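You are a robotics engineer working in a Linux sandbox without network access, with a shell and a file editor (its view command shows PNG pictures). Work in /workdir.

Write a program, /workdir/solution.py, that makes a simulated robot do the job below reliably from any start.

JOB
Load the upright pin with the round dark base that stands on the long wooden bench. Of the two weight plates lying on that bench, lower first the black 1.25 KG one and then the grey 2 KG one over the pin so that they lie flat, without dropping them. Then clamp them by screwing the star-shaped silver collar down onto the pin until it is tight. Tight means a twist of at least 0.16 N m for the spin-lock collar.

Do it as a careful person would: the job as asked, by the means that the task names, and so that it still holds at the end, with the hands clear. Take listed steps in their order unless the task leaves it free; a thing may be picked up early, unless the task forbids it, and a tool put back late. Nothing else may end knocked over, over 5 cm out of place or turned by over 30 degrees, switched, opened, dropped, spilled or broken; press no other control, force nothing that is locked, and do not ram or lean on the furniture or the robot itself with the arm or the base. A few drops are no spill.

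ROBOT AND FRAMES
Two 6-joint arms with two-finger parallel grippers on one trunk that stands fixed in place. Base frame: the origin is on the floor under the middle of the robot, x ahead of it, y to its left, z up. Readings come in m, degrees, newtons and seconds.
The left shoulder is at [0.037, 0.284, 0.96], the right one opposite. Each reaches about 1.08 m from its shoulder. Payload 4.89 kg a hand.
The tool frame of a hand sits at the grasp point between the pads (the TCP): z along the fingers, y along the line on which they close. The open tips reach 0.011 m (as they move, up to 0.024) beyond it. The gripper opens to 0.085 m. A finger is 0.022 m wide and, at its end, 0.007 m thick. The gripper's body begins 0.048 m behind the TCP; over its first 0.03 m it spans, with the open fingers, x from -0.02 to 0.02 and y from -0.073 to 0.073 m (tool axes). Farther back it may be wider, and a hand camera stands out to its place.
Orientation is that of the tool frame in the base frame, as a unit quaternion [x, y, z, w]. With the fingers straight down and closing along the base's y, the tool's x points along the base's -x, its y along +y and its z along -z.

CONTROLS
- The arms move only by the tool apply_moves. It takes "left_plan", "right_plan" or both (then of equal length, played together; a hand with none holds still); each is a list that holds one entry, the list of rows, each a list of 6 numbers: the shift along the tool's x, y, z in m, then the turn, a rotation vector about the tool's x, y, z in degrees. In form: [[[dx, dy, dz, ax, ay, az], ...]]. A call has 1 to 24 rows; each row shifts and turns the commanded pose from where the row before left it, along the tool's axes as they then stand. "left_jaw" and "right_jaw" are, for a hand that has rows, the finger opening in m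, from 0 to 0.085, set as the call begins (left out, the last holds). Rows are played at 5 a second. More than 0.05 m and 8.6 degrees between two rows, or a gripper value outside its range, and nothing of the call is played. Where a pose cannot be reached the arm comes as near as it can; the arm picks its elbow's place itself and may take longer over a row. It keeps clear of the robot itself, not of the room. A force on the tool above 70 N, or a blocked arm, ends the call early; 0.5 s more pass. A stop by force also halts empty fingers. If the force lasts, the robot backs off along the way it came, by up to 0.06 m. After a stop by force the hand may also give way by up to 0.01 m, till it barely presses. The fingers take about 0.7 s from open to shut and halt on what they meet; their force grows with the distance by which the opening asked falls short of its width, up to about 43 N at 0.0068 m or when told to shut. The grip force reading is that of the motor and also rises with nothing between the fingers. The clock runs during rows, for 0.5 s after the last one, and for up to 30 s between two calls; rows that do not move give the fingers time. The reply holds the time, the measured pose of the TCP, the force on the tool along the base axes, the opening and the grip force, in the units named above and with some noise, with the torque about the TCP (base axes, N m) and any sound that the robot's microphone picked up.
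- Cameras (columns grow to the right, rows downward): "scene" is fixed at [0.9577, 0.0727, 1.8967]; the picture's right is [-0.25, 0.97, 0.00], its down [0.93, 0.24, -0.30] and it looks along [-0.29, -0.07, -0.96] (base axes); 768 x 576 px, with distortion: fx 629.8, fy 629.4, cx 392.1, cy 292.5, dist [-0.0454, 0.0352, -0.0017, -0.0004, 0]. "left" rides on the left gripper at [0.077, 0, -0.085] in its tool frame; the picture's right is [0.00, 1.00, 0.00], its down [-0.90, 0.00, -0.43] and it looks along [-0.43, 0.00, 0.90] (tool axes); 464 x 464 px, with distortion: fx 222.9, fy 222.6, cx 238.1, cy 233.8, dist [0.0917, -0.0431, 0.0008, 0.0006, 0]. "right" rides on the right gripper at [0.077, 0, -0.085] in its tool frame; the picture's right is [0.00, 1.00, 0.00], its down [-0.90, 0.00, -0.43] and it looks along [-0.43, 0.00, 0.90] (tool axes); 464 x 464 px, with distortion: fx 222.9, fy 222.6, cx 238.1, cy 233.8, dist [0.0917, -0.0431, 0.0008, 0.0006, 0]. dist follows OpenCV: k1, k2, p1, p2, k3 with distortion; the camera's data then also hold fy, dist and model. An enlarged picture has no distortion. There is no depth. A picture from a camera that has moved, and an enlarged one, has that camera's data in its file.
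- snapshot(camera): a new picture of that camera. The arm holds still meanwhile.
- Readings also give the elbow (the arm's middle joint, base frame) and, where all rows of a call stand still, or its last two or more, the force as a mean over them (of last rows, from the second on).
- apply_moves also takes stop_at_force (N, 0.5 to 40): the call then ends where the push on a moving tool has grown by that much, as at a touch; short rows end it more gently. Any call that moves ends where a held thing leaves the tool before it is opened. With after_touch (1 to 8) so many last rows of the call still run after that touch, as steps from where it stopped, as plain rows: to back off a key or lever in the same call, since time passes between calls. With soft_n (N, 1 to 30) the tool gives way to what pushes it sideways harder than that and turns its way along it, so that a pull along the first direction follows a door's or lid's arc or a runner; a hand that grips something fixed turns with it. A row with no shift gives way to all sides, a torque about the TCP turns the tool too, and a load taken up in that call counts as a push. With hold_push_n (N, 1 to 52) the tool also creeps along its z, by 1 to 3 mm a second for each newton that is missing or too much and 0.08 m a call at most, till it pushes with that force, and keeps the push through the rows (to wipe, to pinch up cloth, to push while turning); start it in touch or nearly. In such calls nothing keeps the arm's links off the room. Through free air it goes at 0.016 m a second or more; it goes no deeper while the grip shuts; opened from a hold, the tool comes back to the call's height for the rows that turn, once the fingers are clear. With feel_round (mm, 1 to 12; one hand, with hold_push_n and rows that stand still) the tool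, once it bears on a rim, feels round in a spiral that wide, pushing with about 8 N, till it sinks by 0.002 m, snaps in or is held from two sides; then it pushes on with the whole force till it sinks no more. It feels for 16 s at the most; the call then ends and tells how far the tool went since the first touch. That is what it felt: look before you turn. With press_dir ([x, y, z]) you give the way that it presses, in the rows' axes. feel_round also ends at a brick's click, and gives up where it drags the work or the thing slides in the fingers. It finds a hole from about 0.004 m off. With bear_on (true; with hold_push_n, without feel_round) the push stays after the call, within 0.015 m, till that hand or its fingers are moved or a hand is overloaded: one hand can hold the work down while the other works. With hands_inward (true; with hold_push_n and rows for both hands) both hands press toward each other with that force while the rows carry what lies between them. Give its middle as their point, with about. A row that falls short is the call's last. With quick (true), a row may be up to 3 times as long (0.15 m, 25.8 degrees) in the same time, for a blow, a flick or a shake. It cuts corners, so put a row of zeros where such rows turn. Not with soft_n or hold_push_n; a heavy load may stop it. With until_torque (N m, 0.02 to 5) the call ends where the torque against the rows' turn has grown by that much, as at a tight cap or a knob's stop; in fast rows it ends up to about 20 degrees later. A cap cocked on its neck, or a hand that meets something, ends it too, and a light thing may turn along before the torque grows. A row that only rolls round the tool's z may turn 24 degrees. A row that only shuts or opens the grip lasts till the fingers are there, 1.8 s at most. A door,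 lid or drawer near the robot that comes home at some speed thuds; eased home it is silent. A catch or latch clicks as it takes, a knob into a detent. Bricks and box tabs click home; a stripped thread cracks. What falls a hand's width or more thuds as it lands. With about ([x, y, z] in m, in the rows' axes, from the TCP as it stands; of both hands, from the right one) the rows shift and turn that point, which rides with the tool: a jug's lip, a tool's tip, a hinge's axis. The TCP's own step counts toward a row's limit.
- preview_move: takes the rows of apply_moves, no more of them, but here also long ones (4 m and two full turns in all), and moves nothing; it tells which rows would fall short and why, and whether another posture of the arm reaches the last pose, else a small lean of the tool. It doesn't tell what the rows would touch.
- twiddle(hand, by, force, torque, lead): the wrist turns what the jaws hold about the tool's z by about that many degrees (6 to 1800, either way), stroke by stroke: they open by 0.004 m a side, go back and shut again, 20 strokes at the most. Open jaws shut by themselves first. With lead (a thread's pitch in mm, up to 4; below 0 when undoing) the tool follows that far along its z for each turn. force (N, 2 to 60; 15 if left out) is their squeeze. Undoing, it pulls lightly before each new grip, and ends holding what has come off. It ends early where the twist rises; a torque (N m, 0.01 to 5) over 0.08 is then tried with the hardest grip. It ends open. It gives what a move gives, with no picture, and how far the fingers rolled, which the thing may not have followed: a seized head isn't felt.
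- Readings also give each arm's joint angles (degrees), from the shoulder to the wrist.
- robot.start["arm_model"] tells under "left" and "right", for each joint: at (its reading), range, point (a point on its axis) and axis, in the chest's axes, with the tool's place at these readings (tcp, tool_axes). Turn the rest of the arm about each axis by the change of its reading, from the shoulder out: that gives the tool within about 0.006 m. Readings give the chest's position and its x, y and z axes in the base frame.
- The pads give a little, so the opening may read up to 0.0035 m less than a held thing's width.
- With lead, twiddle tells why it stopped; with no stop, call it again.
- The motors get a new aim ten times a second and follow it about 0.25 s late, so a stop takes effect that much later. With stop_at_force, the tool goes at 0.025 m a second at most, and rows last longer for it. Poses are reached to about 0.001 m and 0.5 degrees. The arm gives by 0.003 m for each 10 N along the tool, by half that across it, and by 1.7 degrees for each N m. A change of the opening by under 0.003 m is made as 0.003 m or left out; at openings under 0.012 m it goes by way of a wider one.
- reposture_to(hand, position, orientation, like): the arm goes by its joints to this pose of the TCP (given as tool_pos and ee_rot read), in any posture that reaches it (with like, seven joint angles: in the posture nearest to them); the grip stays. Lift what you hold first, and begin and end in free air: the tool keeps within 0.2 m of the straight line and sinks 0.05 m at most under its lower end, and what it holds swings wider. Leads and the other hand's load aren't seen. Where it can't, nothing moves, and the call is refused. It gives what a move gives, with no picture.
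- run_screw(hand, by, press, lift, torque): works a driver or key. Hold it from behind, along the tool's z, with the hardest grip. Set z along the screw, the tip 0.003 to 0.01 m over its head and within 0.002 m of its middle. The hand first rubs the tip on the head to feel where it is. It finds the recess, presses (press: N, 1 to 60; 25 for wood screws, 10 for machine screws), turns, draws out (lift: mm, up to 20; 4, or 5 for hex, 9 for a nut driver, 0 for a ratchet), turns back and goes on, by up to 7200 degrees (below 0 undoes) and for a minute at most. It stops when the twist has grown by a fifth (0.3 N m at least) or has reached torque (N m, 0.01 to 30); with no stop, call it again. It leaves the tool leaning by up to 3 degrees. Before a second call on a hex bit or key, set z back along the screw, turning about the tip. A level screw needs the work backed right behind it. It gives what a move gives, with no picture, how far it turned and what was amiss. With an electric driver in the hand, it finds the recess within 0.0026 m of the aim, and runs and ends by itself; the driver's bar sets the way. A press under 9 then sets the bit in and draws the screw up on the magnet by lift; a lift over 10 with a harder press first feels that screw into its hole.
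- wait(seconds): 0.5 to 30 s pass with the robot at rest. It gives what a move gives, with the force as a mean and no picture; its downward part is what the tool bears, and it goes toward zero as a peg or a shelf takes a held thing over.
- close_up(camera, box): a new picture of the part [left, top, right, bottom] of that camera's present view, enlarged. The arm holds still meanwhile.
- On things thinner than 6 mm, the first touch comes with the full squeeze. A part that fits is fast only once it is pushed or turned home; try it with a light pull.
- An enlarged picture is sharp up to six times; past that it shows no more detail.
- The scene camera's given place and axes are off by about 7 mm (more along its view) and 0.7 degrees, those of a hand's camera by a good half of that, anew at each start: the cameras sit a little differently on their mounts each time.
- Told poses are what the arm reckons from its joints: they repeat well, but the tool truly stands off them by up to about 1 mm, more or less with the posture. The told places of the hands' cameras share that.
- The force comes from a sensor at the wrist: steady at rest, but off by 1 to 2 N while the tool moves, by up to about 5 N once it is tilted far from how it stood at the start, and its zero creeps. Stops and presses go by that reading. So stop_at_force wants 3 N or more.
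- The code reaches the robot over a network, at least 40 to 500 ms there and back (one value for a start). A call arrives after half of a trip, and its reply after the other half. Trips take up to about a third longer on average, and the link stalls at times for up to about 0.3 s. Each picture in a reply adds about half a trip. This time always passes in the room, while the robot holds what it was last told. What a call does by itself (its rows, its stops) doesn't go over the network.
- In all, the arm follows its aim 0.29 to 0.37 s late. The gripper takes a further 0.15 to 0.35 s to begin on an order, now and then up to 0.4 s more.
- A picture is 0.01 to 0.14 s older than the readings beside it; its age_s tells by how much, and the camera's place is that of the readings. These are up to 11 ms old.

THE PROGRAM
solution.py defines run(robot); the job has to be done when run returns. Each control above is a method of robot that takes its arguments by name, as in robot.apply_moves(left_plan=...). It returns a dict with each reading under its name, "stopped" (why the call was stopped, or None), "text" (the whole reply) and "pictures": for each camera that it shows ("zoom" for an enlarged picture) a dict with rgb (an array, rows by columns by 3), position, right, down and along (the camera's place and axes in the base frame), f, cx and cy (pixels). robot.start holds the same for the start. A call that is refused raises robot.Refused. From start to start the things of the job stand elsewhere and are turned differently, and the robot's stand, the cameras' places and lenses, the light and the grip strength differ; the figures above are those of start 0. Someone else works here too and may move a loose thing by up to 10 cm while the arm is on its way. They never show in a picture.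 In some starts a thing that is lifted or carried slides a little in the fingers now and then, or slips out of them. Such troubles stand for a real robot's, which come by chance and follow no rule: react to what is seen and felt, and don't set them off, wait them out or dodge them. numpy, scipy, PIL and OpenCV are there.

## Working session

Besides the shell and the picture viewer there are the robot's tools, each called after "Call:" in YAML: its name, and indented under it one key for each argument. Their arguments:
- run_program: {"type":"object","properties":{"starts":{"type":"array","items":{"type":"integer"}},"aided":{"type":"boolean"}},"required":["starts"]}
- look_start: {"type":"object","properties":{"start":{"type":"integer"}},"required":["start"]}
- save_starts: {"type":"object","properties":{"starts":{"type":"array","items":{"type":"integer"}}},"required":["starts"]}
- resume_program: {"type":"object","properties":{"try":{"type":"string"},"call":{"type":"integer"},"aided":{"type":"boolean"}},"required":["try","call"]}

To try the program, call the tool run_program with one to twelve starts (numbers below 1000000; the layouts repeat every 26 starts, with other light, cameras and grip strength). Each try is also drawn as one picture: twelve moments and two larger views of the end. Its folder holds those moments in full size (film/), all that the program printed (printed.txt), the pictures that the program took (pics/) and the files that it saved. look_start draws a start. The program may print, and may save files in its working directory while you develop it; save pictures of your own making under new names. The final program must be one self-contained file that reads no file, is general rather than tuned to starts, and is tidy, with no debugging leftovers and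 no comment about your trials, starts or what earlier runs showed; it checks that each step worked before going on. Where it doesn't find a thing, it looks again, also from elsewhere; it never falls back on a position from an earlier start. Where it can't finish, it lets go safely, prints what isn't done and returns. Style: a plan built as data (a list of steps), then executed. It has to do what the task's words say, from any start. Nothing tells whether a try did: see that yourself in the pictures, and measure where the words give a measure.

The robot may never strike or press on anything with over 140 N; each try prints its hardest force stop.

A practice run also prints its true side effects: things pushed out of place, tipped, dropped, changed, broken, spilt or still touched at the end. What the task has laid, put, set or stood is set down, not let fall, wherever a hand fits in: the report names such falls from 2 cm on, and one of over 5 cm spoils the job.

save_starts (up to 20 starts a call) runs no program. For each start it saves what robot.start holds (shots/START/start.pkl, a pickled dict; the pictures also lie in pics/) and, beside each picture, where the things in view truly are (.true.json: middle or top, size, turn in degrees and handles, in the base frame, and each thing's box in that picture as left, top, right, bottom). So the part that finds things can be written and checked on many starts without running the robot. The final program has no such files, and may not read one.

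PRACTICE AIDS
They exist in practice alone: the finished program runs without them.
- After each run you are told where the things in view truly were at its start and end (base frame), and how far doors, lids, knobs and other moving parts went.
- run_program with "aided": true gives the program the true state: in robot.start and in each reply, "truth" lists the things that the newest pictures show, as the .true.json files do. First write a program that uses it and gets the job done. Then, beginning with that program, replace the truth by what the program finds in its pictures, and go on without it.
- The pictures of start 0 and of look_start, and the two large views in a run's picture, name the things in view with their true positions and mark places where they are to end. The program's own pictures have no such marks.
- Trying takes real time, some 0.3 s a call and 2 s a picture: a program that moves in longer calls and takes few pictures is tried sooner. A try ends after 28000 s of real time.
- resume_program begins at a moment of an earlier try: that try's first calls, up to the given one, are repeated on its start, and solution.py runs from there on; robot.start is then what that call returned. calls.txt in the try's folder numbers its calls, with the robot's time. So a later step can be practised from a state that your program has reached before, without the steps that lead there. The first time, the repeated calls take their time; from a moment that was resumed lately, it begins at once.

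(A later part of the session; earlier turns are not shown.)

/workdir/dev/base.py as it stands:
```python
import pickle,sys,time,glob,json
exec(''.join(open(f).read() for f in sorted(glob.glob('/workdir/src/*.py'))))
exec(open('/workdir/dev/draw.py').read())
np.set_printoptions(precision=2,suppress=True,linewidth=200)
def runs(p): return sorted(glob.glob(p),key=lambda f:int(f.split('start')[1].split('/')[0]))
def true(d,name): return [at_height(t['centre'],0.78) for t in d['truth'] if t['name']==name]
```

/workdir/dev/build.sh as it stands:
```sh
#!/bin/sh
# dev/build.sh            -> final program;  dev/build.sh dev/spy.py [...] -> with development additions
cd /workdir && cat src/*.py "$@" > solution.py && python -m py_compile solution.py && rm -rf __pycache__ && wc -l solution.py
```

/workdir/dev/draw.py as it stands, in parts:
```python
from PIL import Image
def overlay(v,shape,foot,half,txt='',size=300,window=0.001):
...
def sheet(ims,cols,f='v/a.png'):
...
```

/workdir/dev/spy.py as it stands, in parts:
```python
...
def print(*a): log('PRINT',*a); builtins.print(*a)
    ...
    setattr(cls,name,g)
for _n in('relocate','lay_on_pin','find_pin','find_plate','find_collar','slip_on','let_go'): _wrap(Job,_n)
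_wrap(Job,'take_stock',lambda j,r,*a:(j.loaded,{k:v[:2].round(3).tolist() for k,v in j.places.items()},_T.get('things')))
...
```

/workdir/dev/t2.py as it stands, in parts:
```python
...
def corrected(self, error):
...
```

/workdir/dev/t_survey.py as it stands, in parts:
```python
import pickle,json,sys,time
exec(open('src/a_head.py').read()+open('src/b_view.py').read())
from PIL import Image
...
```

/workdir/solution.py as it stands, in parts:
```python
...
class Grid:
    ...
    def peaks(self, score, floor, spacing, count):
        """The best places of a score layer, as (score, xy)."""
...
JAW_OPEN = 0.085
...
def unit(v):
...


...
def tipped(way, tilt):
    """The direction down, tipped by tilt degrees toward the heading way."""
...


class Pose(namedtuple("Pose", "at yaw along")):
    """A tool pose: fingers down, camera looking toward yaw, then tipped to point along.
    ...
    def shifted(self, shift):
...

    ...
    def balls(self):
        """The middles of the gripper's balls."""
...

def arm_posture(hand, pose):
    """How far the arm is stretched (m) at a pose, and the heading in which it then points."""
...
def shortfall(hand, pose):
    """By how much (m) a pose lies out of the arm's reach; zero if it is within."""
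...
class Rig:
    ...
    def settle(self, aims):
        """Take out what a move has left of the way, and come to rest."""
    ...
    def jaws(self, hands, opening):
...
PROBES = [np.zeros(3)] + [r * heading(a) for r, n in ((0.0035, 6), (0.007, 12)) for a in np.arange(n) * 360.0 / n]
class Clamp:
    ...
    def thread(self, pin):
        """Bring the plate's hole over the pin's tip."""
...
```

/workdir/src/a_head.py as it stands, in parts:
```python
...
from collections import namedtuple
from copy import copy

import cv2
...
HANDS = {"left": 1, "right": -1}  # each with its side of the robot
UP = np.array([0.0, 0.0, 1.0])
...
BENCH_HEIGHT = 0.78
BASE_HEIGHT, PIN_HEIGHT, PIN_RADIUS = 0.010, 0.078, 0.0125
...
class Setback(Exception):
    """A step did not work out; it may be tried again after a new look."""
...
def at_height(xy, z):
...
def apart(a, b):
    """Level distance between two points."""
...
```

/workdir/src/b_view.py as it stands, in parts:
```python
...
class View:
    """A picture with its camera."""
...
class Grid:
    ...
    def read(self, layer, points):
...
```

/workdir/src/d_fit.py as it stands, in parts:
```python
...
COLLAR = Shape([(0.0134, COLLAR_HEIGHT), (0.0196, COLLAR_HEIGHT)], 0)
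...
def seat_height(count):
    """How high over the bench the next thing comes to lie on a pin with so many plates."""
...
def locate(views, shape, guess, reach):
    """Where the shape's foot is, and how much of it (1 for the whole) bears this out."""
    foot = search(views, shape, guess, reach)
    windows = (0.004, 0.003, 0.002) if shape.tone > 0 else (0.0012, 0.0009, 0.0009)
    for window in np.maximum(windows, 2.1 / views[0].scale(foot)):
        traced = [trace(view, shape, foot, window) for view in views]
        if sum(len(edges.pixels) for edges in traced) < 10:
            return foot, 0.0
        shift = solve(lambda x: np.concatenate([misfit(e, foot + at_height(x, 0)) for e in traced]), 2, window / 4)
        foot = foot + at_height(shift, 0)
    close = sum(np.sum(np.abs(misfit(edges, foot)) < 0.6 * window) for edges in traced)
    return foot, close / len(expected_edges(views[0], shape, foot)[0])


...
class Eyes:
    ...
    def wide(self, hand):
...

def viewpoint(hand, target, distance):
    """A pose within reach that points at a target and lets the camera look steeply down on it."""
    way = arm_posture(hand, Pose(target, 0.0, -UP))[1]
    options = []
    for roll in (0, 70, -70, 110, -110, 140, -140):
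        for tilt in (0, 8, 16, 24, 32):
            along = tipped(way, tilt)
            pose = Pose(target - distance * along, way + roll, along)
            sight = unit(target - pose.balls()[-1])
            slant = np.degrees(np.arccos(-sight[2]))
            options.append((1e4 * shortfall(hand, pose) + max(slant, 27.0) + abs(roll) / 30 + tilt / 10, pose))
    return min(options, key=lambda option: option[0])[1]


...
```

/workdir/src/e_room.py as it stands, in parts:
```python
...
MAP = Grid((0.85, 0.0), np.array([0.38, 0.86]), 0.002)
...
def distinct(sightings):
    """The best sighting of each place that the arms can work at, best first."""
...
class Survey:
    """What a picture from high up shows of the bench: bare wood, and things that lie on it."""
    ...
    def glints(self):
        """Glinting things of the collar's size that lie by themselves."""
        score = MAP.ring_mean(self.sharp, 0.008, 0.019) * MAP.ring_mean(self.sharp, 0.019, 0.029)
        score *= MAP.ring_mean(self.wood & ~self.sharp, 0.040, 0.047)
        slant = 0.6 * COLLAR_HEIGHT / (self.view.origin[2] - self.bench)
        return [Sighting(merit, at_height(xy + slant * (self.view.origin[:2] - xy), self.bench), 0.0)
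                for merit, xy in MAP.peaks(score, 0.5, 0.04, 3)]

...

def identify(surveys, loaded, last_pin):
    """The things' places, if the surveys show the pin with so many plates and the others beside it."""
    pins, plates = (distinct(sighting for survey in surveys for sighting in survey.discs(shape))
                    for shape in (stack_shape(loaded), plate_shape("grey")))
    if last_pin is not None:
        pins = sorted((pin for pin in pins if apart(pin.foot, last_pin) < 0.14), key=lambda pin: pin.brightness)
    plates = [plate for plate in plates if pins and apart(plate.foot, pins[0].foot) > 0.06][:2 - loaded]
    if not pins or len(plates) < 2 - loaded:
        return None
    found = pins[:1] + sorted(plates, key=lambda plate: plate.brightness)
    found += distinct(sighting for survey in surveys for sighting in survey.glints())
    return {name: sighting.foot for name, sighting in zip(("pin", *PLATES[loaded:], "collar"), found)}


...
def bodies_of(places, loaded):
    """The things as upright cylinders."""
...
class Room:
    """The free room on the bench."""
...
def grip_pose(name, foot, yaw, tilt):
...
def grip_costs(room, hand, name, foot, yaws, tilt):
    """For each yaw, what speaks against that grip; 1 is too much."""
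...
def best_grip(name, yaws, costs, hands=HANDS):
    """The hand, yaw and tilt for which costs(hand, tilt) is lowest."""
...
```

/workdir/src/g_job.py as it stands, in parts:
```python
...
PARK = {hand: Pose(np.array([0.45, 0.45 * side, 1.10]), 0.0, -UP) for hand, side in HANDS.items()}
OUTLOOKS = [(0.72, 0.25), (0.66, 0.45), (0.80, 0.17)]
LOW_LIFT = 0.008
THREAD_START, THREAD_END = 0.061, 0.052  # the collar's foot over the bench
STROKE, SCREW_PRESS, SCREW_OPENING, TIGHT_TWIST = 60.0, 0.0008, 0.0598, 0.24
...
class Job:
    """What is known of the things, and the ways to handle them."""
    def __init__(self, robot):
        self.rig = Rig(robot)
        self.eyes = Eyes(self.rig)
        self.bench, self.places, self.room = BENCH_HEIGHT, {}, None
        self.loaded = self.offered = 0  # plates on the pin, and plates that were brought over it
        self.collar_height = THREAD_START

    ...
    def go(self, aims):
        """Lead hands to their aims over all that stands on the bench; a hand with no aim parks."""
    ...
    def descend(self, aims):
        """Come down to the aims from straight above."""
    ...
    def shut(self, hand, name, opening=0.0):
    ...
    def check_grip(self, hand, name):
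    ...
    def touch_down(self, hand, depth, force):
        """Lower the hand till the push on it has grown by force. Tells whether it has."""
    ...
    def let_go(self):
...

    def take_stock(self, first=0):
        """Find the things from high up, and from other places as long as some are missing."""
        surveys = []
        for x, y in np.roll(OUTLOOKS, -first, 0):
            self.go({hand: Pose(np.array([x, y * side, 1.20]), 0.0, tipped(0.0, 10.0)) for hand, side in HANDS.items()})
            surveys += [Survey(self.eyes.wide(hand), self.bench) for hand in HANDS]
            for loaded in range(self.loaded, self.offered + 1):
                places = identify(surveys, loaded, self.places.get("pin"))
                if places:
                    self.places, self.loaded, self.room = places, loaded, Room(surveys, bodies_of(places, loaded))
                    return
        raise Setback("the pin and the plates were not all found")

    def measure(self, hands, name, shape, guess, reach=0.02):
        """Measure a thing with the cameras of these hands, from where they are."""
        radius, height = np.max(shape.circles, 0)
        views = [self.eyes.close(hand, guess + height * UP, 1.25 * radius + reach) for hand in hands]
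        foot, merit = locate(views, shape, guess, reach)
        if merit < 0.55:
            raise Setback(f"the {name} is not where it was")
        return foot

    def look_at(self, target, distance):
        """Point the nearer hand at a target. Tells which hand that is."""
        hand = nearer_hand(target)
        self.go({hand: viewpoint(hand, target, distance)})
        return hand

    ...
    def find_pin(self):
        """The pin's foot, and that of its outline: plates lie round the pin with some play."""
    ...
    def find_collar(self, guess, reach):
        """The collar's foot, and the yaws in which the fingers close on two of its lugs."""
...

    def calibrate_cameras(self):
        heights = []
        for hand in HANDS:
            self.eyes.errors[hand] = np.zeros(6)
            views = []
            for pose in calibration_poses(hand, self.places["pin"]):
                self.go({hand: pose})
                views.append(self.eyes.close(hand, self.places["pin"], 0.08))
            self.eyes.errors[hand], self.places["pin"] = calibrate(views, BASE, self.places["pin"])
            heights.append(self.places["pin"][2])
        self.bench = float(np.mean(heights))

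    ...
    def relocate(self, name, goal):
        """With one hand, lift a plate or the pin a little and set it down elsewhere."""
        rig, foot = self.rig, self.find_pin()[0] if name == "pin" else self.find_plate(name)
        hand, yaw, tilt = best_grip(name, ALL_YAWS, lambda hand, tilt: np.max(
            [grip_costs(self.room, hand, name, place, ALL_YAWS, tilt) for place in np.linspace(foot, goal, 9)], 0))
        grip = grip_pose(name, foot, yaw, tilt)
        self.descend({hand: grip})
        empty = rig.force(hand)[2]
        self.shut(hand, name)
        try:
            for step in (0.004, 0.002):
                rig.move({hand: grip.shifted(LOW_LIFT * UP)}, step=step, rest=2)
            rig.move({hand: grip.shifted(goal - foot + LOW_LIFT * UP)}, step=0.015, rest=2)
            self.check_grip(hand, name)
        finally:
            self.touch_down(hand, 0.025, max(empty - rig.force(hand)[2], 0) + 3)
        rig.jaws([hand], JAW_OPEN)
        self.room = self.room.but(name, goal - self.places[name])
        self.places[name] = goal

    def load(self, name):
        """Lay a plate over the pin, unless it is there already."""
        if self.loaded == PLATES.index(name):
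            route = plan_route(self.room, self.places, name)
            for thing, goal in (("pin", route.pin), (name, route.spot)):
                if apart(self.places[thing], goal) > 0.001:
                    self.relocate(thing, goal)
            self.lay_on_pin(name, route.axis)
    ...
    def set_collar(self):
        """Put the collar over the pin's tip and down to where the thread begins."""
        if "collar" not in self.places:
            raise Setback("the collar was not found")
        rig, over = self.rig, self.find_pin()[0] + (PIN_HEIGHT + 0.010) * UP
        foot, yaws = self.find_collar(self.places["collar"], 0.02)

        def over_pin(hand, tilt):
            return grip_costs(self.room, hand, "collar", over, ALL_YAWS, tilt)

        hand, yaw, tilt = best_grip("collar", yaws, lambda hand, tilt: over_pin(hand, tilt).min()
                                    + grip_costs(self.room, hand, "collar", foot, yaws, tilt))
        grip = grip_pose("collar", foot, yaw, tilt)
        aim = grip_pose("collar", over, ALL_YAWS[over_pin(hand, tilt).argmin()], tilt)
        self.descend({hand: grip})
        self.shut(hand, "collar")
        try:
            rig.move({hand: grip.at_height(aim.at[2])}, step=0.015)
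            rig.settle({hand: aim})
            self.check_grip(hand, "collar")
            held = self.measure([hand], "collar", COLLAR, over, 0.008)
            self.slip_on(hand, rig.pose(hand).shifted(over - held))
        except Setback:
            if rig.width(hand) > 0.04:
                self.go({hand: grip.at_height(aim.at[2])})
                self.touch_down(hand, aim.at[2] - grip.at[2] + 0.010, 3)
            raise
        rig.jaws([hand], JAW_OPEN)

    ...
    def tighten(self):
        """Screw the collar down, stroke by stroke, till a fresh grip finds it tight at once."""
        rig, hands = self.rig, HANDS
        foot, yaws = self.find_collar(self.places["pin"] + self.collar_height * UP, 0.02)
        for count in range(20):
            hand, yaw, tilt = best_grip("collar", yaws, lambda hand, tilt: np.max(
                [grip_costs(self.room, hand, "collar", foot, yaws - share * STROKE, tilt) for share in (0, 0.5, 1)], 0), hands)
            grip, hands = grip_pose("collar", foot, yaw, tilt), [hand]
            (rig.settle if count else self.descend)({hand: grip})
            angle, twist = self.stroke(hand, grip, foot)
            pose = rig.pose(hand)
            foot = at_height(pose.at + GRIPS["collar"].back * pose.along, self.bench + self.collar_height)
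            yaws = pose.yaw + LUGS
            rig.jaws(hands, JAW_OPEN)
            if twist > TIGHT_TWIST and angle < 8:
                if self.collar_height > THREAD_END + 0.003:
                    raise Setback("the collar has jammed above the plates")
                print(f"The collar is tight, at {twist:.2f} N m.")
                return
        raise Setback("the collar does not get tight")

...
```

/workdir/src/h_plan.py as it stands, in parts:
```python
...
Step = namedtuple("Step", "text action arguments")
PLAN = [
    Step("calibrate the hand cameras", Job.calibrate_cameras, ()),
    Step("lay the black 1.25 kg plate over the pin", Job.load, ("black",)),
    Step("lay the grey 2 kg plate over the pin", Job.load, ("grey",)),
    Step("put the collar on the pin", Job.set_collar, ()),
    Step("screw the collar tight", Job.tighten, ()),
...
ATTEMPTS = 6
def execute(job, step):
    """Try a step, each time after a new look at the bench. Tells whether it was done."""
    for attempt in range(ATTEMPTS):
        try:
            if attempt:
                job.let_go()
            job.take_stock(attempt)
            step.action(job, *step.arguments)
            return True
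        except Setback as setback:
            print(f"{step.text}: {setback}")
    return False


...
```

```bash
cd /workdir; sed -i 's/windows = (0.004, 0.003, 0.002) if/windows = (0.004, 0.003, 0.003) if/' src/d_fit.py; sed -n '/put the collar/,/screw the collar/p' runs/018_start4/log.txt | cut -c1-200; cat > dev/t1.py <<'E'
exec(open('dev/base.py').read())
ims=[]
for r,ns in [('runs/018_start4',(166,175,199,210)),('runs/018_start14',(175,)),('runs/018_start6',(177,))]:
    D=pickle.load(open(r+'/data.pkl','rb'))
    for d in D:
        if d['n'] in ns:
            v=View(d['pic']).corrected(d['err'])
            t=[t for t in d['things'] if t[0]=='col'][0]; print(t); z=t[1][2]-0.011
            t=at_height(t[1],z)
            p,q=locate([v],COLLAR,t,0.008)
            ims.append(overlay(v,COLLAR,p,0.036,'%d %s q%.2f'%(d['n'],(p-t)[:2]*1e3,q),520,0.0009))
sheet(ims,3)
E
python dev/t1.py
```

```text
 158  358.0 STEP put the collar on the pin
 161  363.3   identify 2 ok pin 1.00(0.897,0.056,-1.0) | P  | C 0.68(0.871,-0.071,0.0)
 161  363.3   take_stock 2 {'pin': [0.897, 0.056], 'collar': [0.871, -0.071]} [('P', [0.895, 0.056, 0.8], 19.0, 0), ('pin', [0.895, 0.057, 0.819], 18.0, 0), ('P', [0.895, 0.058, 0.82], 158.0, 0)]
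 161  363.3 find_pin
 163  369.7   locate r0.078 n1 [0.8952 0.0569 0.7797] m0.82 moved [-1.6  1.1] err P[0.2 0.9] pin[ 0.2 -0.1] P[ 0.2 -1.1]
 164  369.7   locate r0.012 n1 [0.8951 0.057  0.7797] m0.99 moved [-0.1  0. ] err P[0.1 1. ] pin[ 0.1 -0. ] P[ 0.1 -1. ]
 164  369.7 find_collar [ 0.8714 -0.0709  0.7797] 0.02
 166  376.5   locate r0.013 n1 [ 0.87   -0.0692  0.7797] m0.85 moved [-1.3  1.6] err col[0.  0.8]
 166  376.5   best_grip right 419.5004694977264 15
 170  390.1   shut right collar 0.0619 [ 0.8685 -0.072   0.802 ] [ 0.  -0.8 -0.2]
 175  399.0   locate r0.013 n1 [0.8933 0.0554 0.8677] m0.51 moved [-1.8 -1.6] err P[-1.7 -0.6] pin[-1.7 -1.6] P[-1.7 -2.6] col[-1.7 -0.6]
 179  418.6   TEXT ["stopped in row 20 (right hand): the force on the tool changed by as much as was asked; the commanded pose now lies on the row's line, as far along as the tool got"]
 179  418.6   touch_down True 3 [ 0.8689 -0.0719  0.802 ] [ 0.2 -0.9  1.2] 0.0619
 179  418.6 PRINT put the collar on the pin: the collar is not where it was
 179  418.6 let_go
 185  431.6   identify 2 ok pin 0.97(0.899,0.055,-1.2) | P  | C 0.72(0.870,-0.072,0.0)
 185  431.6   take_stock 2 {'pin': [0.899, 0.055], 'collar': [0.87, -0.072]} [('P', [0.895, 0.056, 0.8], 19.0, 0), ('pin', [0.895, 0.057, 0.819], 18.0, 0), ('P', [0.895, 0.058, 0.82], 158.0, 0)]
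 185  431.6 find_pin
 187  438.5   locate r0.078 n1 [0.8952 0.0569 0.7797] m0.83 moved [-3.7  1.4] err P[0.2 0.9] pin[ 0.2 -0.1] P[ 0.2 -1.1]
 188  438.5   locate r0.012 n1 [0.8951 0.0569 0.7797] m1.00 moved [-0.1 -0. ] err P[0.1 0.9] pin[ 0.1 -0.1] P[ 0.1 -1.1]
 188  438.5 find_collar [ 0.8698 -0.0723  0.7797] 0.02
 190  445.3   locate r0.013 n1 [ 0.871  -0.0692  0.7797] m0.83 moved [1.2 3. ] err col[-0.   0.8]
 190  445.3   best_grip right 419.5366771491993 15
 195  460.6   shut right collar 0.0619 [ 0.8697 -0.0712  0.8015] [ 0.5 -0.7 -0.3]
 199  467.8   locate r0.013 n1 [0.8941 0.0559 0.8677] m0.56 moved [-1. -1.] err P[-0.9 -0.1] pin[-0.9 -1.1] P[-0.9 -2.1] col[-0.9 -0.1]
 199  467.8 slip_on right
 203  478.8   TEXT ["stopped in row 20 (right hand): the force on the tool changed by as much as was asked; the commanded pose now lies on the row's line, as far along as the tool got"]
 203  478.8   touch_down True 4 [0.8926 0.0572 0.863 ] [ 0.4 -0.6  0.2] 0.0616
 204  481.5 STEP screw the collar tight
('col', [0.87, -0.07, 0.791], -90.0, 0)
('col', [0.895, 0.056, 0.878], -129.0, 0)
('col', [0.895, 0.056, 0.879], -130.0, 0)
('col', [0.895, 0.057, 0.852], -130.0, 0)
('col', [0.864, 0.128, 0.879], -39.0, 1)
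('col', [0.703, 0.112, 0.879], -59.0, 0)
```

View /workdir/v/a.png

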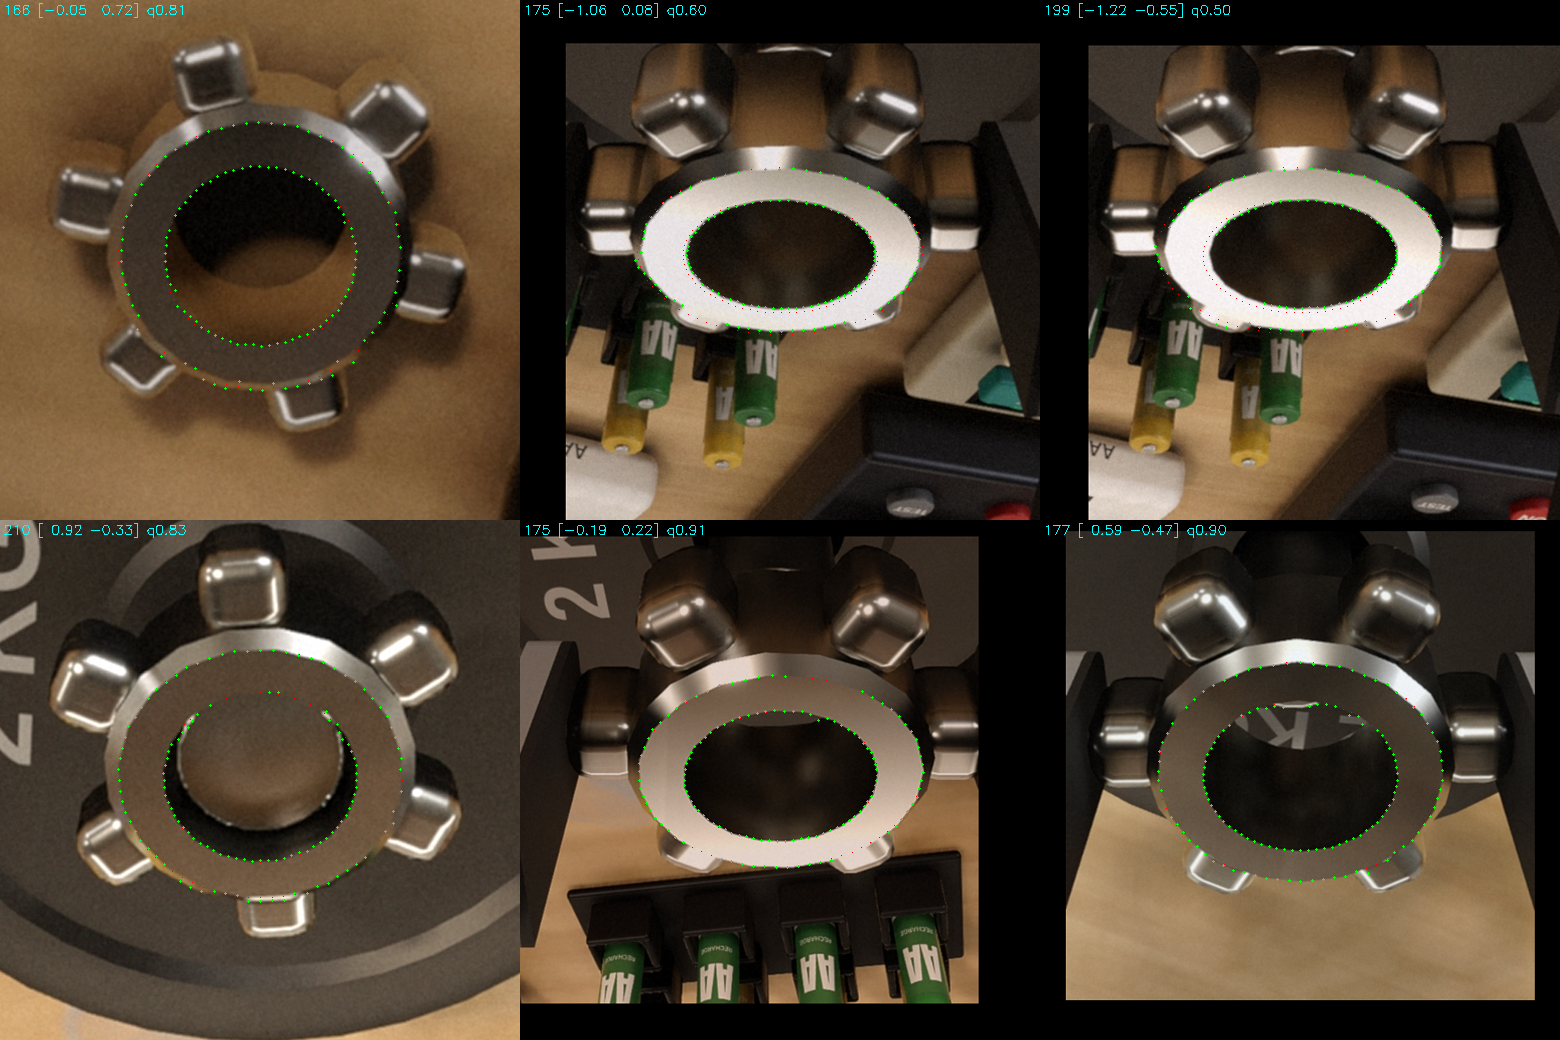

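```bash
cd /workdir; for r in runs/018_* runs/016_*; do grep -B0 -A1 'shut .* collar' $r/log.txt | grep locate | cut -c13-200; done; echo; for r in runs/018_*; do grep -h identify $r/log.txt | sed 's/.*| C/C/' | sort | uniq | tr '\n' ' ' | cut -c1-400; echo; done
```

```text
  locate r0.013 n1 [0.8635 0.1283 0.8683] m0.91 moved [ 0.3 -0.6] err P[1.5 0.3] pin[ 0.5 -0.7] P[ 2.5 -0.7] col[-0.5  0.3]
  locate r0.013 n1 [0.8615 0.0456 0.8681] m0.46 moved [-0.8 -0.5] err P[-1.5 -0.4] pin[-1.5 -1.4] P[ 0.5 -0.4] col[-1.5 -0.4]
  locate r0.013 n1 [0.8635 0.0466 0.8681] m0.94 moved [1.1 0.2] err P[0.5 0.6] pin[ 0.5 -0.4] P[2.5 0.6] col[ 0.5 -0.4]
  locate r0.013 n1 [0.7102 0.0461 0.8679] m0.94 moved [-0.1  0.4] err P[1.2 1.1] pin[0.2 0.1] P[ 0.2 -0.9] col[0.2 0.1]
  locate r0.013 n1 [0.7841 0.0529 0.8679] m0.98 moved [-0.3  0. ] err P[ 0.1 -0.1] pin[-0.9 -0.1] P[ 0.1 -2.1] col[ 0.1 -0.1]
  locate r0.013 n1 [0.8933 0.0554 0.8677] m0.51 moved [-1.8 -1.6] err P[-1.7 -0.6] pin[-1.7 -1.6] P[-1.7 -2.6] col[-1.7 -0.6]
  locate r0.013 n1 [0.8941 0.0559 0.8677] m0.56 moved [-1. -1.] err P[-0.9 -0.1] pin[-0.9 -1.1] P[-0.9 -2.1] col[-0.9 -0.1]
  locate r0.013 n1 [0.7651 0.1209 0.8684] m0.92 moved [0.7 0.9] err P[1.1 0.9] pin[1.1 0.9] P[2.1 0.9] col[1.1 0.9]
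  locate r0.013 n1 [0.7037 0.1116 0.8679] m0.90 moved [0.3 0.3] err P[-0.3  0.6] pin[-0.3  0.6] P[ 0.7 -0.4] col[ 0.7 -0.4]
  locate r0.013 n1 [0.8556 0.1742 0.8687] m0.94 moved [-0.4 -0.7] err P[0.6 0.2] pin[-0.4 -0.8] P[ 1.6 -0.8] col[-0.4  0.2]
  locate r0.013 n1 [0.8024 0.0819 0.868 ] m0.98 moved [-0.1  0. ] err P[-0.6 -0.1] pin[-0.6 -0.1] P[ 0.4 -0.1] col[ 0.4 -0.1]
  locate r0.013 n1 [0.8941 0.0867 0.8677] m0.94 moved [-0.7 -0.5] err P[-1.9 -0.3] pin[-1.9 -0.3] P[-0.9 -0.3] col[-0.9  0.7]
  locate r0.013 n1 [0.8264 0.1453 0.868 ] m0.92 moved [0.4 0. ] err P[ 0.4 -0.7] pin[0.4 0.3] P[0.4 0.3] col[0.4 0.3]

C  C 0.78(0.867,-0.019,0.0) C 0.78(0.871,-0.015,0.0) C 0.79(0.869,-0.019,0.0) C 0.80(0.869,-0.021,0.0) 

C  C 0.58(0.871,-0.073,0.0) C 0.59(0.868,-0.080,0.0) C 0.60(0.871,-0.077,0.0) C 0.61(0.868,-0.082,0.0) C 0.62(0.869,-0.073,0.0) C 0.62(0.869,-0.075,0.0) C 0.63(0.869,-0.075,0.0) C 0.63(0.870,-0.075,0.0) C 0.64(0.868,-0.080,0.0) C 0.64(0.870,-0.075,0.0) C 0.64(0.870,-0.080,0.0) C 0.65(0.870,-0.077,0.0) C 0.79(0.869,-0.073,0.0) C 0.80(0.869,-0.071,0.0) 

C  C 0.72(0.821,-0.024,0.0) C 0.74(0.824,-0.020,0.0) C 0.86(0.821,-0.019,0.0) C 0.86(0.821,-0.021,0.0) 

C  C 0.78(0.869,-0.067,0.0) C 0.80(0.869,-0.069,0.0) C 0.81(0.868,-0.074,0.0) C 0.82(0.871,-0.067,0.0) C 0.83(0.869,-0.075,0.0) 

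C  C 0.68(0.871,-0.071,0.0) C 0.72(0.870,-0.072,0.0) C 0.74(0.873,-0.075,0.0) C 0.76(0.873,-0.067,0.0) C 0.78(0.867,-0.079,0.0) 

C  C 0.75(0.875,-0.077,0.0) C 0.77(0.876,-0.080,0.0) C 0.78(0.869,-0.071,0.0) C 0.81(0.867,-0.067,0.0) C 0.81(0.867,-0.071,0.0) C 0.86(0.868,-0.066,0.0) 

C  C 0.77(0.821,-0.017,0.0) C 0.82(0.821,-0.019,0.0) C 0.83(0.819,-0.009,0.0) C 0.83(0.821,-0.017,0.0) 

C  C 0.79(0.867,-0.022,0.0) C 0.84(0.869,-0.018,0.0) C 0.84(0.871,-0.020,0.0) C 0.87(0.869,-0.019,0.0) 
```

View /workdir/runs/018_start4/film.png

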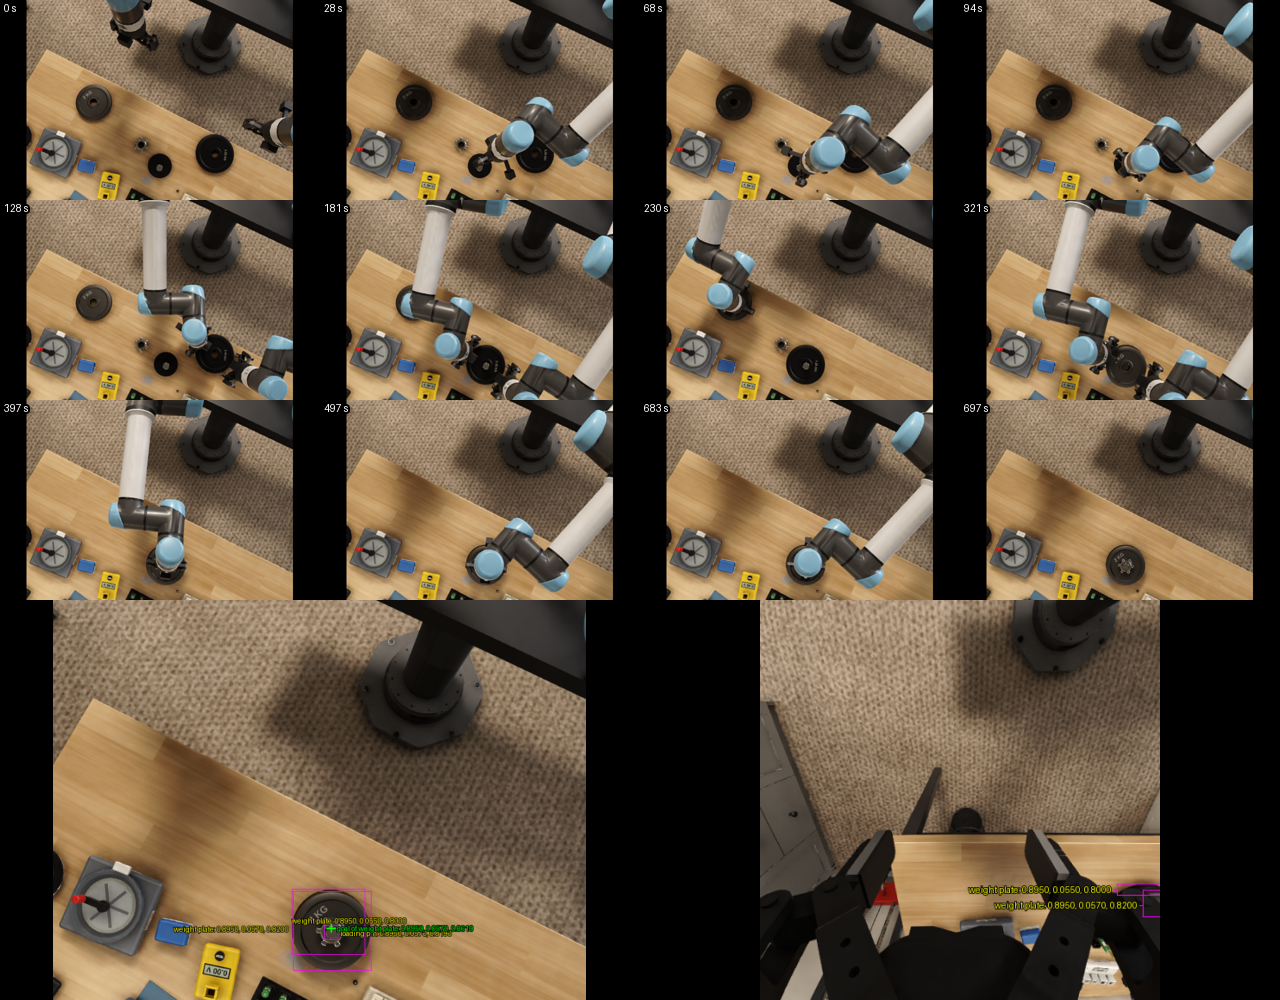

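```bash
cd /workdir; for r in runs/019_* runs/018_* runs/016_* runs/012_*; do [ -f $r/log.txt ] && grep -h 'identify 0' $r/log.txt | head -2 | tail -1| cut -c24-200; done
```

```text
0 ok pin 0.99(0.829,0.161,-1.8) | P 1.00(0.821,0.407,-1.9) 1.00(0.765,-0.336,-1.3) | C 0.86(0.867,-0.017,0.0)
0 ok pin 1.00(0.796,0.085,-1.8) | P 1.00(0.799,0.411,-1.9) 1.00(0.765,-0.387,-1.2) | C 0.86(0.869,-0.019,0.0)
0 ok pin 0.97(0.756,0.030,-1.8) | P 1.00(0.828,0.324,-1.8) 1.00(0.828,-0.224,-1.3) | C 0.75(0.871,-0.067,0.0)
0 ok pin 0.93(0.827,0.152,-1.8) | P 1.00(0.744,0.378,-1.9) 0.99(0.697,-0.462,-1.1) | C 0.80(0.815,-0.069,0.0)
0 ok pin 1.00(0.739,0.060,-1.7) | P 1.00(0.805,0.400,-1.9) 1.00(0.821,-0.454,-1.2) | C 0.86(0.871,-0.069,0.0)
0 ok pin 1.00(0.781,0.133,-1.8) | P 1.00(0.822,0.403,-1.8) 1.00(0.837,-0.387,-1.2) | C 0.78(0.867,-0.067,0.0)
0 ok pin 0.96(0.863,0.046,-1.8) | P 1.00(0.853,0.337,-1.8) 1.00(0.837,-0.331,-1.2) | C 0.79(0.869,-0.071,0.0)
0 ok pin 0.96(0.758,0.021,-1.8) | P 1.00(0.764,0.317,-1.9) 1.00(0.822,-0.330,-1.1) | C 0.79(0.867,-0.120,0.0)
0 ok pin 0.94(0.738,-0.026,-1.7) | P 1.00(0.814,0.318,-1.9) 1.00(0.780,-0.276,-1.3) | C 0.78(0.871,-0.069,0.0)
0 ok pin 0.94(0.807,0.097,-1.7) | P 1.00(0.820,0.311,-1.8) 1.00(0.817,-0.450,-1.2) | C 0.76(0.871,-0.067,0.0)
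0 ok pin 0.94(0.811,0.034,-1.8) | P 1.00(0.781,0.397,-1.9) 1.00(0.826,-0.482,-1.2) | C 0.75(0.869,-0.116,0.0)
0 ok pin 0.96(0.806,0.047,-1.8) | P 1.00(0.840,-0.385,-1.1) 0.89(0.837,0.272,-1.8) | C 0.82(0.865,-0.073,0.0)
0 ok pin 1.00(0.863,0.128,-1.8) | P 1.00(0.765,0.298,-1.9) 1.00(0.801,-0.237,-1.3) | C 0.78(0.867,-0.019,0.0)
0 ok pin 0.96(0.863,0.045,-1.8) | P 1.00(0.853,0.337,-1.8) 1.00(0.837,-0.332,-1.2) | C 0.80(0.869,-0.071,0.0)
0 ok pin 1.00(0.710,0.045,-1.8) | P 1.00(0.802,0.265,-1.8) 0.97(0.716,-0.166,-1.3) | C 0.86(0.821,-0.019,0.0)
0 ok pin 0.94(0.784,0.044,-1.9) | P 1.00(0.775,0.436,-1.9) 1.00(0.861,-0.337,-1.1) | C 0.81(0.868,-0.074,0.0)
0 ok pin 0.94(0.915,0.037,-1.6) | P 1.00(0.763,0.217,-1.8) 1.00(0.803,-0.333,-1.2) | C 0.76(0.873,-0.067,0.0)
0 NONE pin  | P 1.00(0.836,0.329,-1.8) 1.00(0.793,-0.417,-1.3) | C 0.77(0.876,-0.080,0.0)
0 ok pin 1.00(0.705,0.110,-1.7) | P 1.00(0.707,0.553,-1.9) 1.00(0.720,-0.370,-1.2) | C 0.82(0.821,-0.019,0.0)
0 ok pin 1.00(0.857,0.174,-1.8) | P 1.00(0.860,0.347,-1.8) 1.00(0.838,-0.359,-1.2) | C 0.84(0.869,-0.018,0.0)
0 ok pin 1.00(0.803,0.081,-1.7) | P 1.00(0.795,0.406,-1.8) 1.00(0.734,-0.397,-1.1) | C 0.84(0.819,-0.122,0.0)
0 ok pin 0.96(0.954,0.037,-1.7) | P 1.00(0.864,0.418,-1.8) 1.00(0.829,-0.354,-1.2) | C 0.79(0.922,-0.069,0.0)
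0 ok pin 0.96(0.820,0.139,-1.8) | P 1.00(0.801,-0.272,-1.0) 0.78(0.704,0.349,-1.9) | C 0.80(0.825,-0.026,0.0)
0 ok pin 0.94(0.915,0.037,-1.7) | P 1.00(0.764,0.218,-1.8) 1.00(0.803,-0.334,-1.2) | C 0.75(0.871,-0.071,0.0)
```

```bash
cd /workdir; cat dev/r1.py dev/r2.py; python - <<'E'
def sub(f,a,b):
    s=open(f).read(); assert s.count(a)==1,(f,a,s.count(a)); open(f,'w').write(s.replace(a,b))
# glints
sub('src/e_room.py','''                for merit, xy in MAP.peaks(score, 0.5, 0.04, 3)]''','''                for merit, xy in MAP.peaks(score, 0.3, 0.04, 5)]''')
sub('src/e_room.py','''def identify(surveys, loaded, last_pin):''','''def glints_of(surveys):
    return distinct(sighting for survey in surveys for sighting in survey.glints())


def identify(surveys, loaded, last_pin):''')
sub('src/e_room.py','''    found += distinct(sighting for survey in surveys for sighting in survey.glints())
''','''    found += [glint for glint in glints_of(surveys) if glint.merit > 0.5]
''')
# viewpoint
sub('src/d_fit.py','''def viewpoint(hand, target, distance):
    """A pose within reach that points at a target and lets the camera look steeply down on it."""
    way = arm_posture(hand, Pose(target, 0.0, -UP))[1]
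    options = []
    for roll in (0, 70, -70, 110, -110, 140, -140):
        for tilt in (0, 8, 16, 24, 32):
            along = tipped(way, tilt)
            pose = Pose(target - distance * along, way + roll, along)
            sight = unit(target - pose.balls()[-1])
            slant = np.degrees(np.arccos(-sight[2]))
            options.append((1e4 * shortfall(hand, pose) + max(slant, 27.0) + abs(roll) / 30 + tilt / 10, pose))
    return min(options, key=lambda option: option[0])[1]
''','''def viewpoints(hand, target, distance):
    """Poses within reach that point at a target and let the camera look steeply down on it, best first."""
    way = arm_posture(hand, Pose(target, 0.0, -UP))[1]

    def cost(pose):
        slant, tilt = np.degrees(np.arccos([-unit(target - pose.balls()[-1])[2], -pose.along[2]]))
        return 1e4 * shortfall(hand, pose) + max(slant, 27.0) + abs(pose.yaw - way) / 30 + tilt / 10

    alongs = [tipped(way, tilt) for tilt in (0, 8, 16, 24, 32)]
    return sorted((min((Pose(target - distance * along, way + roll, along) for along in alongs), key=cost)
                   for roll in (0, 70, -70, 110, -110, 140, -140)), key=cost)
''')
g='src/g_job.py'
sub(g,'''        self.bench, self.places, self.room = BENCH_HEIGHT, {}, None
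''','''        self.bench, self.places, self.surveys, self.room = BENCH_HEIGHT, {}, [], None
        self.attempt = 0  # each attempt at a step looks from other places
''')
sub(g,'''    def take_stock(self, first=0):
        """Find the things from high up, and from other places as long as some are missing."""
        surveys = []
        for x, y in np.roll(OUTLOOKS, -first, 0):
            self.go({hand: Pose(np.array([x, y * side, 1.20]), 0.0, tipped(0.0, 10.0)) for hand, side in HANDS.items()})
            surveys += [Survey(self.eyes.wide(hand), self.bench) for hand in HANDS]
            for loaded in range(self.loaded, self.offered + 1):
                places = identify(surveys, loaded, self.places.get("pin"))
                if places:
                    self.places, self.loaded, self.room = places, loaded, Room(surveys, bodies_of(places, loaded))
                    return
        raise Setback("the pin and the plates were not all found")
''','''    def take_stock(self):
        """Find the things from high up, and from other places as long as some are missing."""
        self.surveys = []
        for outlook in np.roll(OUTLOOKS, -self.attempt, 0):
            self.go({hand: Pose(outlook * (1, side, 1), 0.0, tipped(0.0, 10.0)) for hand, side in HANDS.items()})
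            self.surveys += [Survey(self.eyes.wide(hand), self.bench) for hand in HANDS]
            for loaded in range(self.loaded, self.offered + 1):
                places = identify(self.surveys, loaded, self.places.get("pin"))
                if places:
                    self.places, self.loaded = places, loaded
                    self.room = Room(self.surveys, bodies_of(places, loaded))
                    return
        raise Setback("the pin and the plates were not all found")
''')
sub(g,"OUTLOOKS = [(0.72, 0.25), (0.66, 0.45), (0.80, 0.17)]","OUTLOOKS = np.array([(0.72, 0.25, 1.20), (0.66, 0.45, 1.20), (0.80, 0.17, 1.20)])  # of the left hand")
sub(g,"        if merit < 0.55:\n","        if merit < 0.5:\n")
sub(g,"self.go({hand: viewpoint(hand, target, distance)})","self.go({hand: viewpoints(hand, target, distance)[self.attempt % 3]})")
sub(g,'''    def calibrate_cameras(self):''','''    def seek_collar(self):
        """The collar's foot: on the bench or, if it has been brought there, on the pin or the plates."""
        pin, glints = self.places["pin"], [(glint.foot, 0.02) for glint in glints_of(self.surveys)]
        on_stack = [(pin + THREAD_START * UP, 0.01), (pin + seat_height(self.loaded) * UP, 0.06)]
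        for guess, reach in glints[:1] + on_stack + glints[1:3]:
            with suppress(Setback):
                self.places["collar"] = self.find_collar(guess, reach)[0]
                self.room = Room(self.surveys, bodies_of(self.places, self.loaded))
                return self.places["collar"]
        raise Setback("the collar was not found")

    def calibrate_cameras(self):''')
sub(g,'''        if "collar" not in self.places:
            raise Setback("the collar was not found")
        rig, over = self.rig, self.find_pin()[0] + (PIN_HEIGHT + 0.010) * UP
        foot, yaws = self.find_collar(self.places["collar"], 0.02)
''','''        if apart(self.seek_collar(), self.places["pin"]) < PIN_RADIUS:
            return
        rig, pin = self.rig, self.find_pin()[0]
        over = pin + COLLAR_CARRY_HEIGHT * UP
        foot, yaws = self.find_collar(self.places["collar"], 0.02)
''')
sub(g,'''            rig.settle({hand: aim})
            self.check_grip(hand, "collar")
            held = self.measure([hand], "collar", COLLAR, over, 0.008)
            self.slip_on(hand, rig.pose(hand).shifted(over - held))
''','''            self.check_grip(hand, "collar")
            self.slip_on(hand, aim)
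''')
sub(g,'''        rig.jaws([hand], JAW_OPEN)

    def slip_on(self, hand, aim):
        """Lower the collar, which is 10 mm over the pin's tip at aim, onto the thread."""
        way = PIN_HEIGHT + 0.010 - THREAD_START
        for probe in PROBES:
            self.rig.settle({hand: aim.shifted(0.6 * probe)})
            self.touch_down(hand, way + 0.005, 4)
''','''        rig.jaws([hand], JAW_OPEN)
        self.find_collar(pin + THREAD_START * UP, 0.005)

    def slip_on(self, hand, aim):
        """Carry the collar to the aim over the pin's tip, and lower it onto the thread."""
        way = COLLAR_CARRY_HEIGHT - THREAD_START
        for probe in PROBES:
            self.rig.settle({hand: aim.shifted(0.6 * probe)})
            self.check_grip(hand, "collar")
            self.touch_down(hand, way + 0.005, 4)
''')
sub(g,"LOW_LIFT = 0.008\n","LOW_LIFT, COLLAR_CARRY_HEIGHT = 0.008, PIN_HEIGHT + 0.010\n")
sub(g,'''        rig, hands = self.rig, HANDS
        foot, yaws = self.find_collar(self.places["pin"] + self.collar_height * UP, 0.02)
        for count in range(20):
            hand, yaw, tilt = best_grip("collar", yaws, lambda hand, tilt: np.max(
                [grip_costs(self.room, hand, "collar", foot, yaws - share * STROKE, tilt) for share in (0, 0.5, 1)], 0), hands)
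''','''        rig, hands = self.rig, HANDS
        foot, yaws = self.find_collar(self.places["pin"] + self.collar_height * UP, 0.02)

        def through_stroke(hand, tilt):
            return np.max([grip_costs(self.room, hand, "collar", foot, yaws - angle, tilt)
                           for angle in np.linspace(0, STROKE, 3)], 0)

        for count in range(20):
            hand, yaw, tilt = best_grip("collar", yaws, through_stroke, hands)
''')
sub('src/a_head.py',"from copy import copy\n","from contextlib import suppress\nfrom copy import copy\n")
sub('src/h_plan.py','''    for attempt in range(ATTEMPTS):
        try:
            if attempt:
                job.let_go()
            job.take_stock(attempt)
''','''    for attempt in range(ATTEMPTS):
        job.attempt = attempt
        try:
            if attempt:
                job.let_go()
            job.take_stock()
''')
E
dev/build.sh; awk 'length>120' solution.py; python -m pyflakes solution.py 2>&1 | head
```

```text
def run(robot):
    job=Job(robot); _T['job']=job; rig=job.rig; hand='left'
    def tr():
        r=robot.snapshot(camera='scene'); return [t for t in _things(r) if t[0]!='P']
    force,moment=rig.force(hand),rig.moment(hand); yaw0=rig.pose(hand).yaw
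    tilt=0
    for stroke in range(4):
        force,moment=rig.force(hand),rig.moment(hand)
        job.shut(hand,'collar'); turned=0; k=0
        while turned<240:
            pose=rig.pose(hand); foot=pose.at-grip_pose('collar',np.zeros(3),pose.yaw,tilt).at
            felt=rig.force(hand)-force; m=rig.moment(hand)-moment; twist=m[2]
            log('scr',turned,round(pose.yaw,1),foot,felt,m.round(2),rig.width(hand),tr() if k%2==0 or twist>0.1 else ''); k+=1
            if twist>0.1: _T['hi']=_T.get('hi',0)+1
            if _T.get('hi',0)>14: break
            angle=20.0 if twist<0.1 and stroke<2 else 4.0
            give=np.clip((felt-SCREW_PUSH*UP)*(0.3,0.3,1)/ARM_STIFFNESS,-0.002,0.002)
            path=[grip_pose('collar',foot+s*(give-UP*COLLAR_PITCH*angle/360),pose.yaw-s*angle,tilt) for s in np.linspace(0,1,5)]
            rig.play({hand:rows_of(path)},rest=3); turned+=angle
        rig.jaws([hand],JAW_OPEN); log('open',tr())
        if _T.get('hi',0)>14: break
        rig.settle({hand:grip_pose('collar',foot,rig.pose(hand).yaw+240,tilt)})
    job.let_go(); log(tr())
def run(robot):
    job=Job(robot); _T['job']=job; rig=job.rig; hand='left'; tilt=0
    def tr():
        r=robot.snapshot(camera='scene'); return [t[1:3] for t in _things(r) if t[0]!='P']
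    grip=rig.pose(hand); grip=Pose(grip.at,grip.yaw,-UP)
    for stroke in range(4):
        force,moment=rig.force(hand),rig.moment(hand)
        rig.jaws([hand],JAW); log('shut',rig.width(hand),rig.reading['left_gripper_force'],tr())
        angle=0; twist=0
        while angle<60 and twist<0.45:
            step=5.0
            path=[screwed(grip,grip.at,angle+s*step).shifted(-s*(0.006*step/360+PRESS*(angle==0))*UP) for s in np.linspace(0,1,4)]
            rig.play({hand:rows_of(path)},rest=3); angle+=step
            m=rig.moment(hand)-moment; twist=m[2]
            log('scr',angle,round(rig.pose(hand).yaw,1),rig.pose(hand).at,rig.force(hand)-force,m.round(2),rig.width(hand))
        yaw=rig.pose(hand).yaw; rig.jaws([hand],JAW_OPEN); log('open',tr())
        if twist>=0.45: break
        grip=Pose(grip.at-0.001*UP,yaw+60,-UP); rig.move({hand:grip},rest=2)
1144 solution.py
python3.13: No module named pyflakes
```

```bash
cd /workdir; sed -n 153,161p runs/018_start4/calls.txt; python - <<'E'
import pickle
D=pickle.load(open('runs/018_start4/data.pkl','rb'))
e={d['hand']:d['err'].tolist() for d in D}
open('dev/r3.py','w').write('''

def _misplace(job):
    foot,yaws=job.find_collar(job.places['collar'],0.02); rig=job.rig
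    goal=job.places['pin']+np.array([-0.02,-0.048,0.05])
    hand,yaw,tilt=best_grip('collar',yaws,lambda h,t: np.maximum(grip_costs(job.room,h,'collar',foot,yaws,t),grip_costs(job.room,h,'collar',goal,yaws,t)))
    grip=grip_pose('collar',foot,yaw,tilt); job.descend({hand:grip}); job.shut(hand,'collar')
    job.go({hand:grip_pose('collar',at_height(foot,0.88),yaw,tilt)}); job.go({hand:grip_pose('collar',at_height(goal,0.88),yaw,tilt)})
    job.touch_down(hand,0.06,3); job.let_go()
PLAN[:]=[Step('misplace',_misplace,())]+[PLAN[3]]*2+PLAN[4:]
_init=Job.__init__
def _i(self,robot):
    _init(self,robot); self.loaded=self.offered=2; self.bench=%r
    self.eyes.errors={h:np.array(v) for h,v in %r.items()}
Job.__init__=_i
'''%(D[-1]['bench'],e))
E
sed -i "s/'find_collar','slip_on'/'find_collar','seek_collar','slip_on'/" dev/spy.py; dev/build.sh dev/spy.py dev/r3.py
```

```text
153 348.1 s apply_moves
154 350.6 s apply_moves
155 352.7 s apply_moves
156 358.0 s apply_moves
157 358.5 s close_up
158 359.3 s close_up
159 363.3 s apply_moves
160 363.9 s snapshot
161 364.9 s snapshot
1233 solution.py
```

Call:
resume_program:
  try: "018_start4"
  call: 156
  aided: true

```text
start 4: the program ran to its end; ended at 731 s after 142 calls; force stops 0; side effects: none; picture: runs/020_start4/film.png
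truly, at the start (base frame, m): weight plate middle [0.764, 0.219, 0.79], turned 19.0 degrees; loading pin middle [0.912, 0.038, 0.819], turned 18.0 degrees; weight plate middle [0.804, -0.334, 0.79], turned 157.0 degrees; cream keyboard second alt key middle [0.976, 0.27, 0.806], slid to -0.0 (shut 0.0, open 0.004); cream keyboard fn key middle [0.976, 0.247, 0.806], slid to -0.0 (shut 0.0, open 0.004); cream keyboard menu key middle [0.976, 0.223, 0.806], slid to -0.0 (shut 0.0, open 0.004); cream keyboard second control key middle [0.976, 0.199, 0.806], slid to -0.0 (shut 0.0, open 0.004); cream keyboard space key middle [0.976, 0.342, 0.806], slid to -0.0 (shut 0.0, open 0.004); cream keyboard dot key middle [0.995, 0.268, 0.806], slid to -0.0 (shut 0.0, open 0.004); cream keyboard comma key middle [0.995, 0.287, 0.806], slid to -0.0 (shut 0.0, open 0.004); cream keyboard query key middle [0.995, 0.249, 0.806], slid to -0.0 (shut 0.0, open 0.004); cream keyboard m key middle [0.995, 0.306, 0.806], slid to -0.0 (shut 0.0, open 0.004); cream keyboard second shift key middle [0.995, 0.213, 0.806], slid to -0.0 (shut 0.0, open 0.004); cream keyboard n key middle [0.995, 0.325, 0.806], slid to -0.0 (shut 0.0, open 0.004); cream keyboard b key middle [0.995, 0.344, 0.806], slid to -0.0 (shut 0.0, open 0.004); cream keyboard alt key middle [0.976, 0.413, 0.806], slid to -0.0 (shut 0.0, open 0.004)
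truly, at the end (base frame, m): weight plate middle [0.895, 0.055, 0.8], turned 19.0 degrees; loading pin middle [0.895, 0.056, 0.819], turned 17.0 degrees; weight plate middle [0.895, 0.057, 0.82], turned 157.0 degrees
truly, parts that move: cream keyboard second alt key slides from 0 (shut) to 4 (open) mm: -0 at the start, -0 to -0 on the way, -0 at the end; cream keyboard fn key slides from 0 (shut) to 4 (open) mm: -0 at the start, -0 to -0 on the way, -0 at the end; cream keyboard menu key slides from 0 (shut) to 4 (open) mm: -0 at the start, -0 to -0 on the way, -0 at the end; cream keyboard second control key slides from 0 (shut) to 4 (open) mm: -0 at the start, -0 to -0 on the way, -0 at the end; cream keyboard space key slides from 0 (shut) to 4 (open) mm: -0 at the start, -0 to -0 on the way, -0 at the end; cream keyboard dot key slides from 0 (shut) to 4 (open) mm: -0 at the start, -0 to -0 on the way, -0 at the end; cream keyboard comma key slides from 0 (shut) to 4 (open) mm: -0 at the start, -0 to -0 on the way, -0 at the end; cream keyboard query key slides from 0 (shut) to 4 (open) mm: -0 at the start, -0 to -0 on the way, -0 at the end
The collar is tight, at 0.26 N m.
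Done.
```

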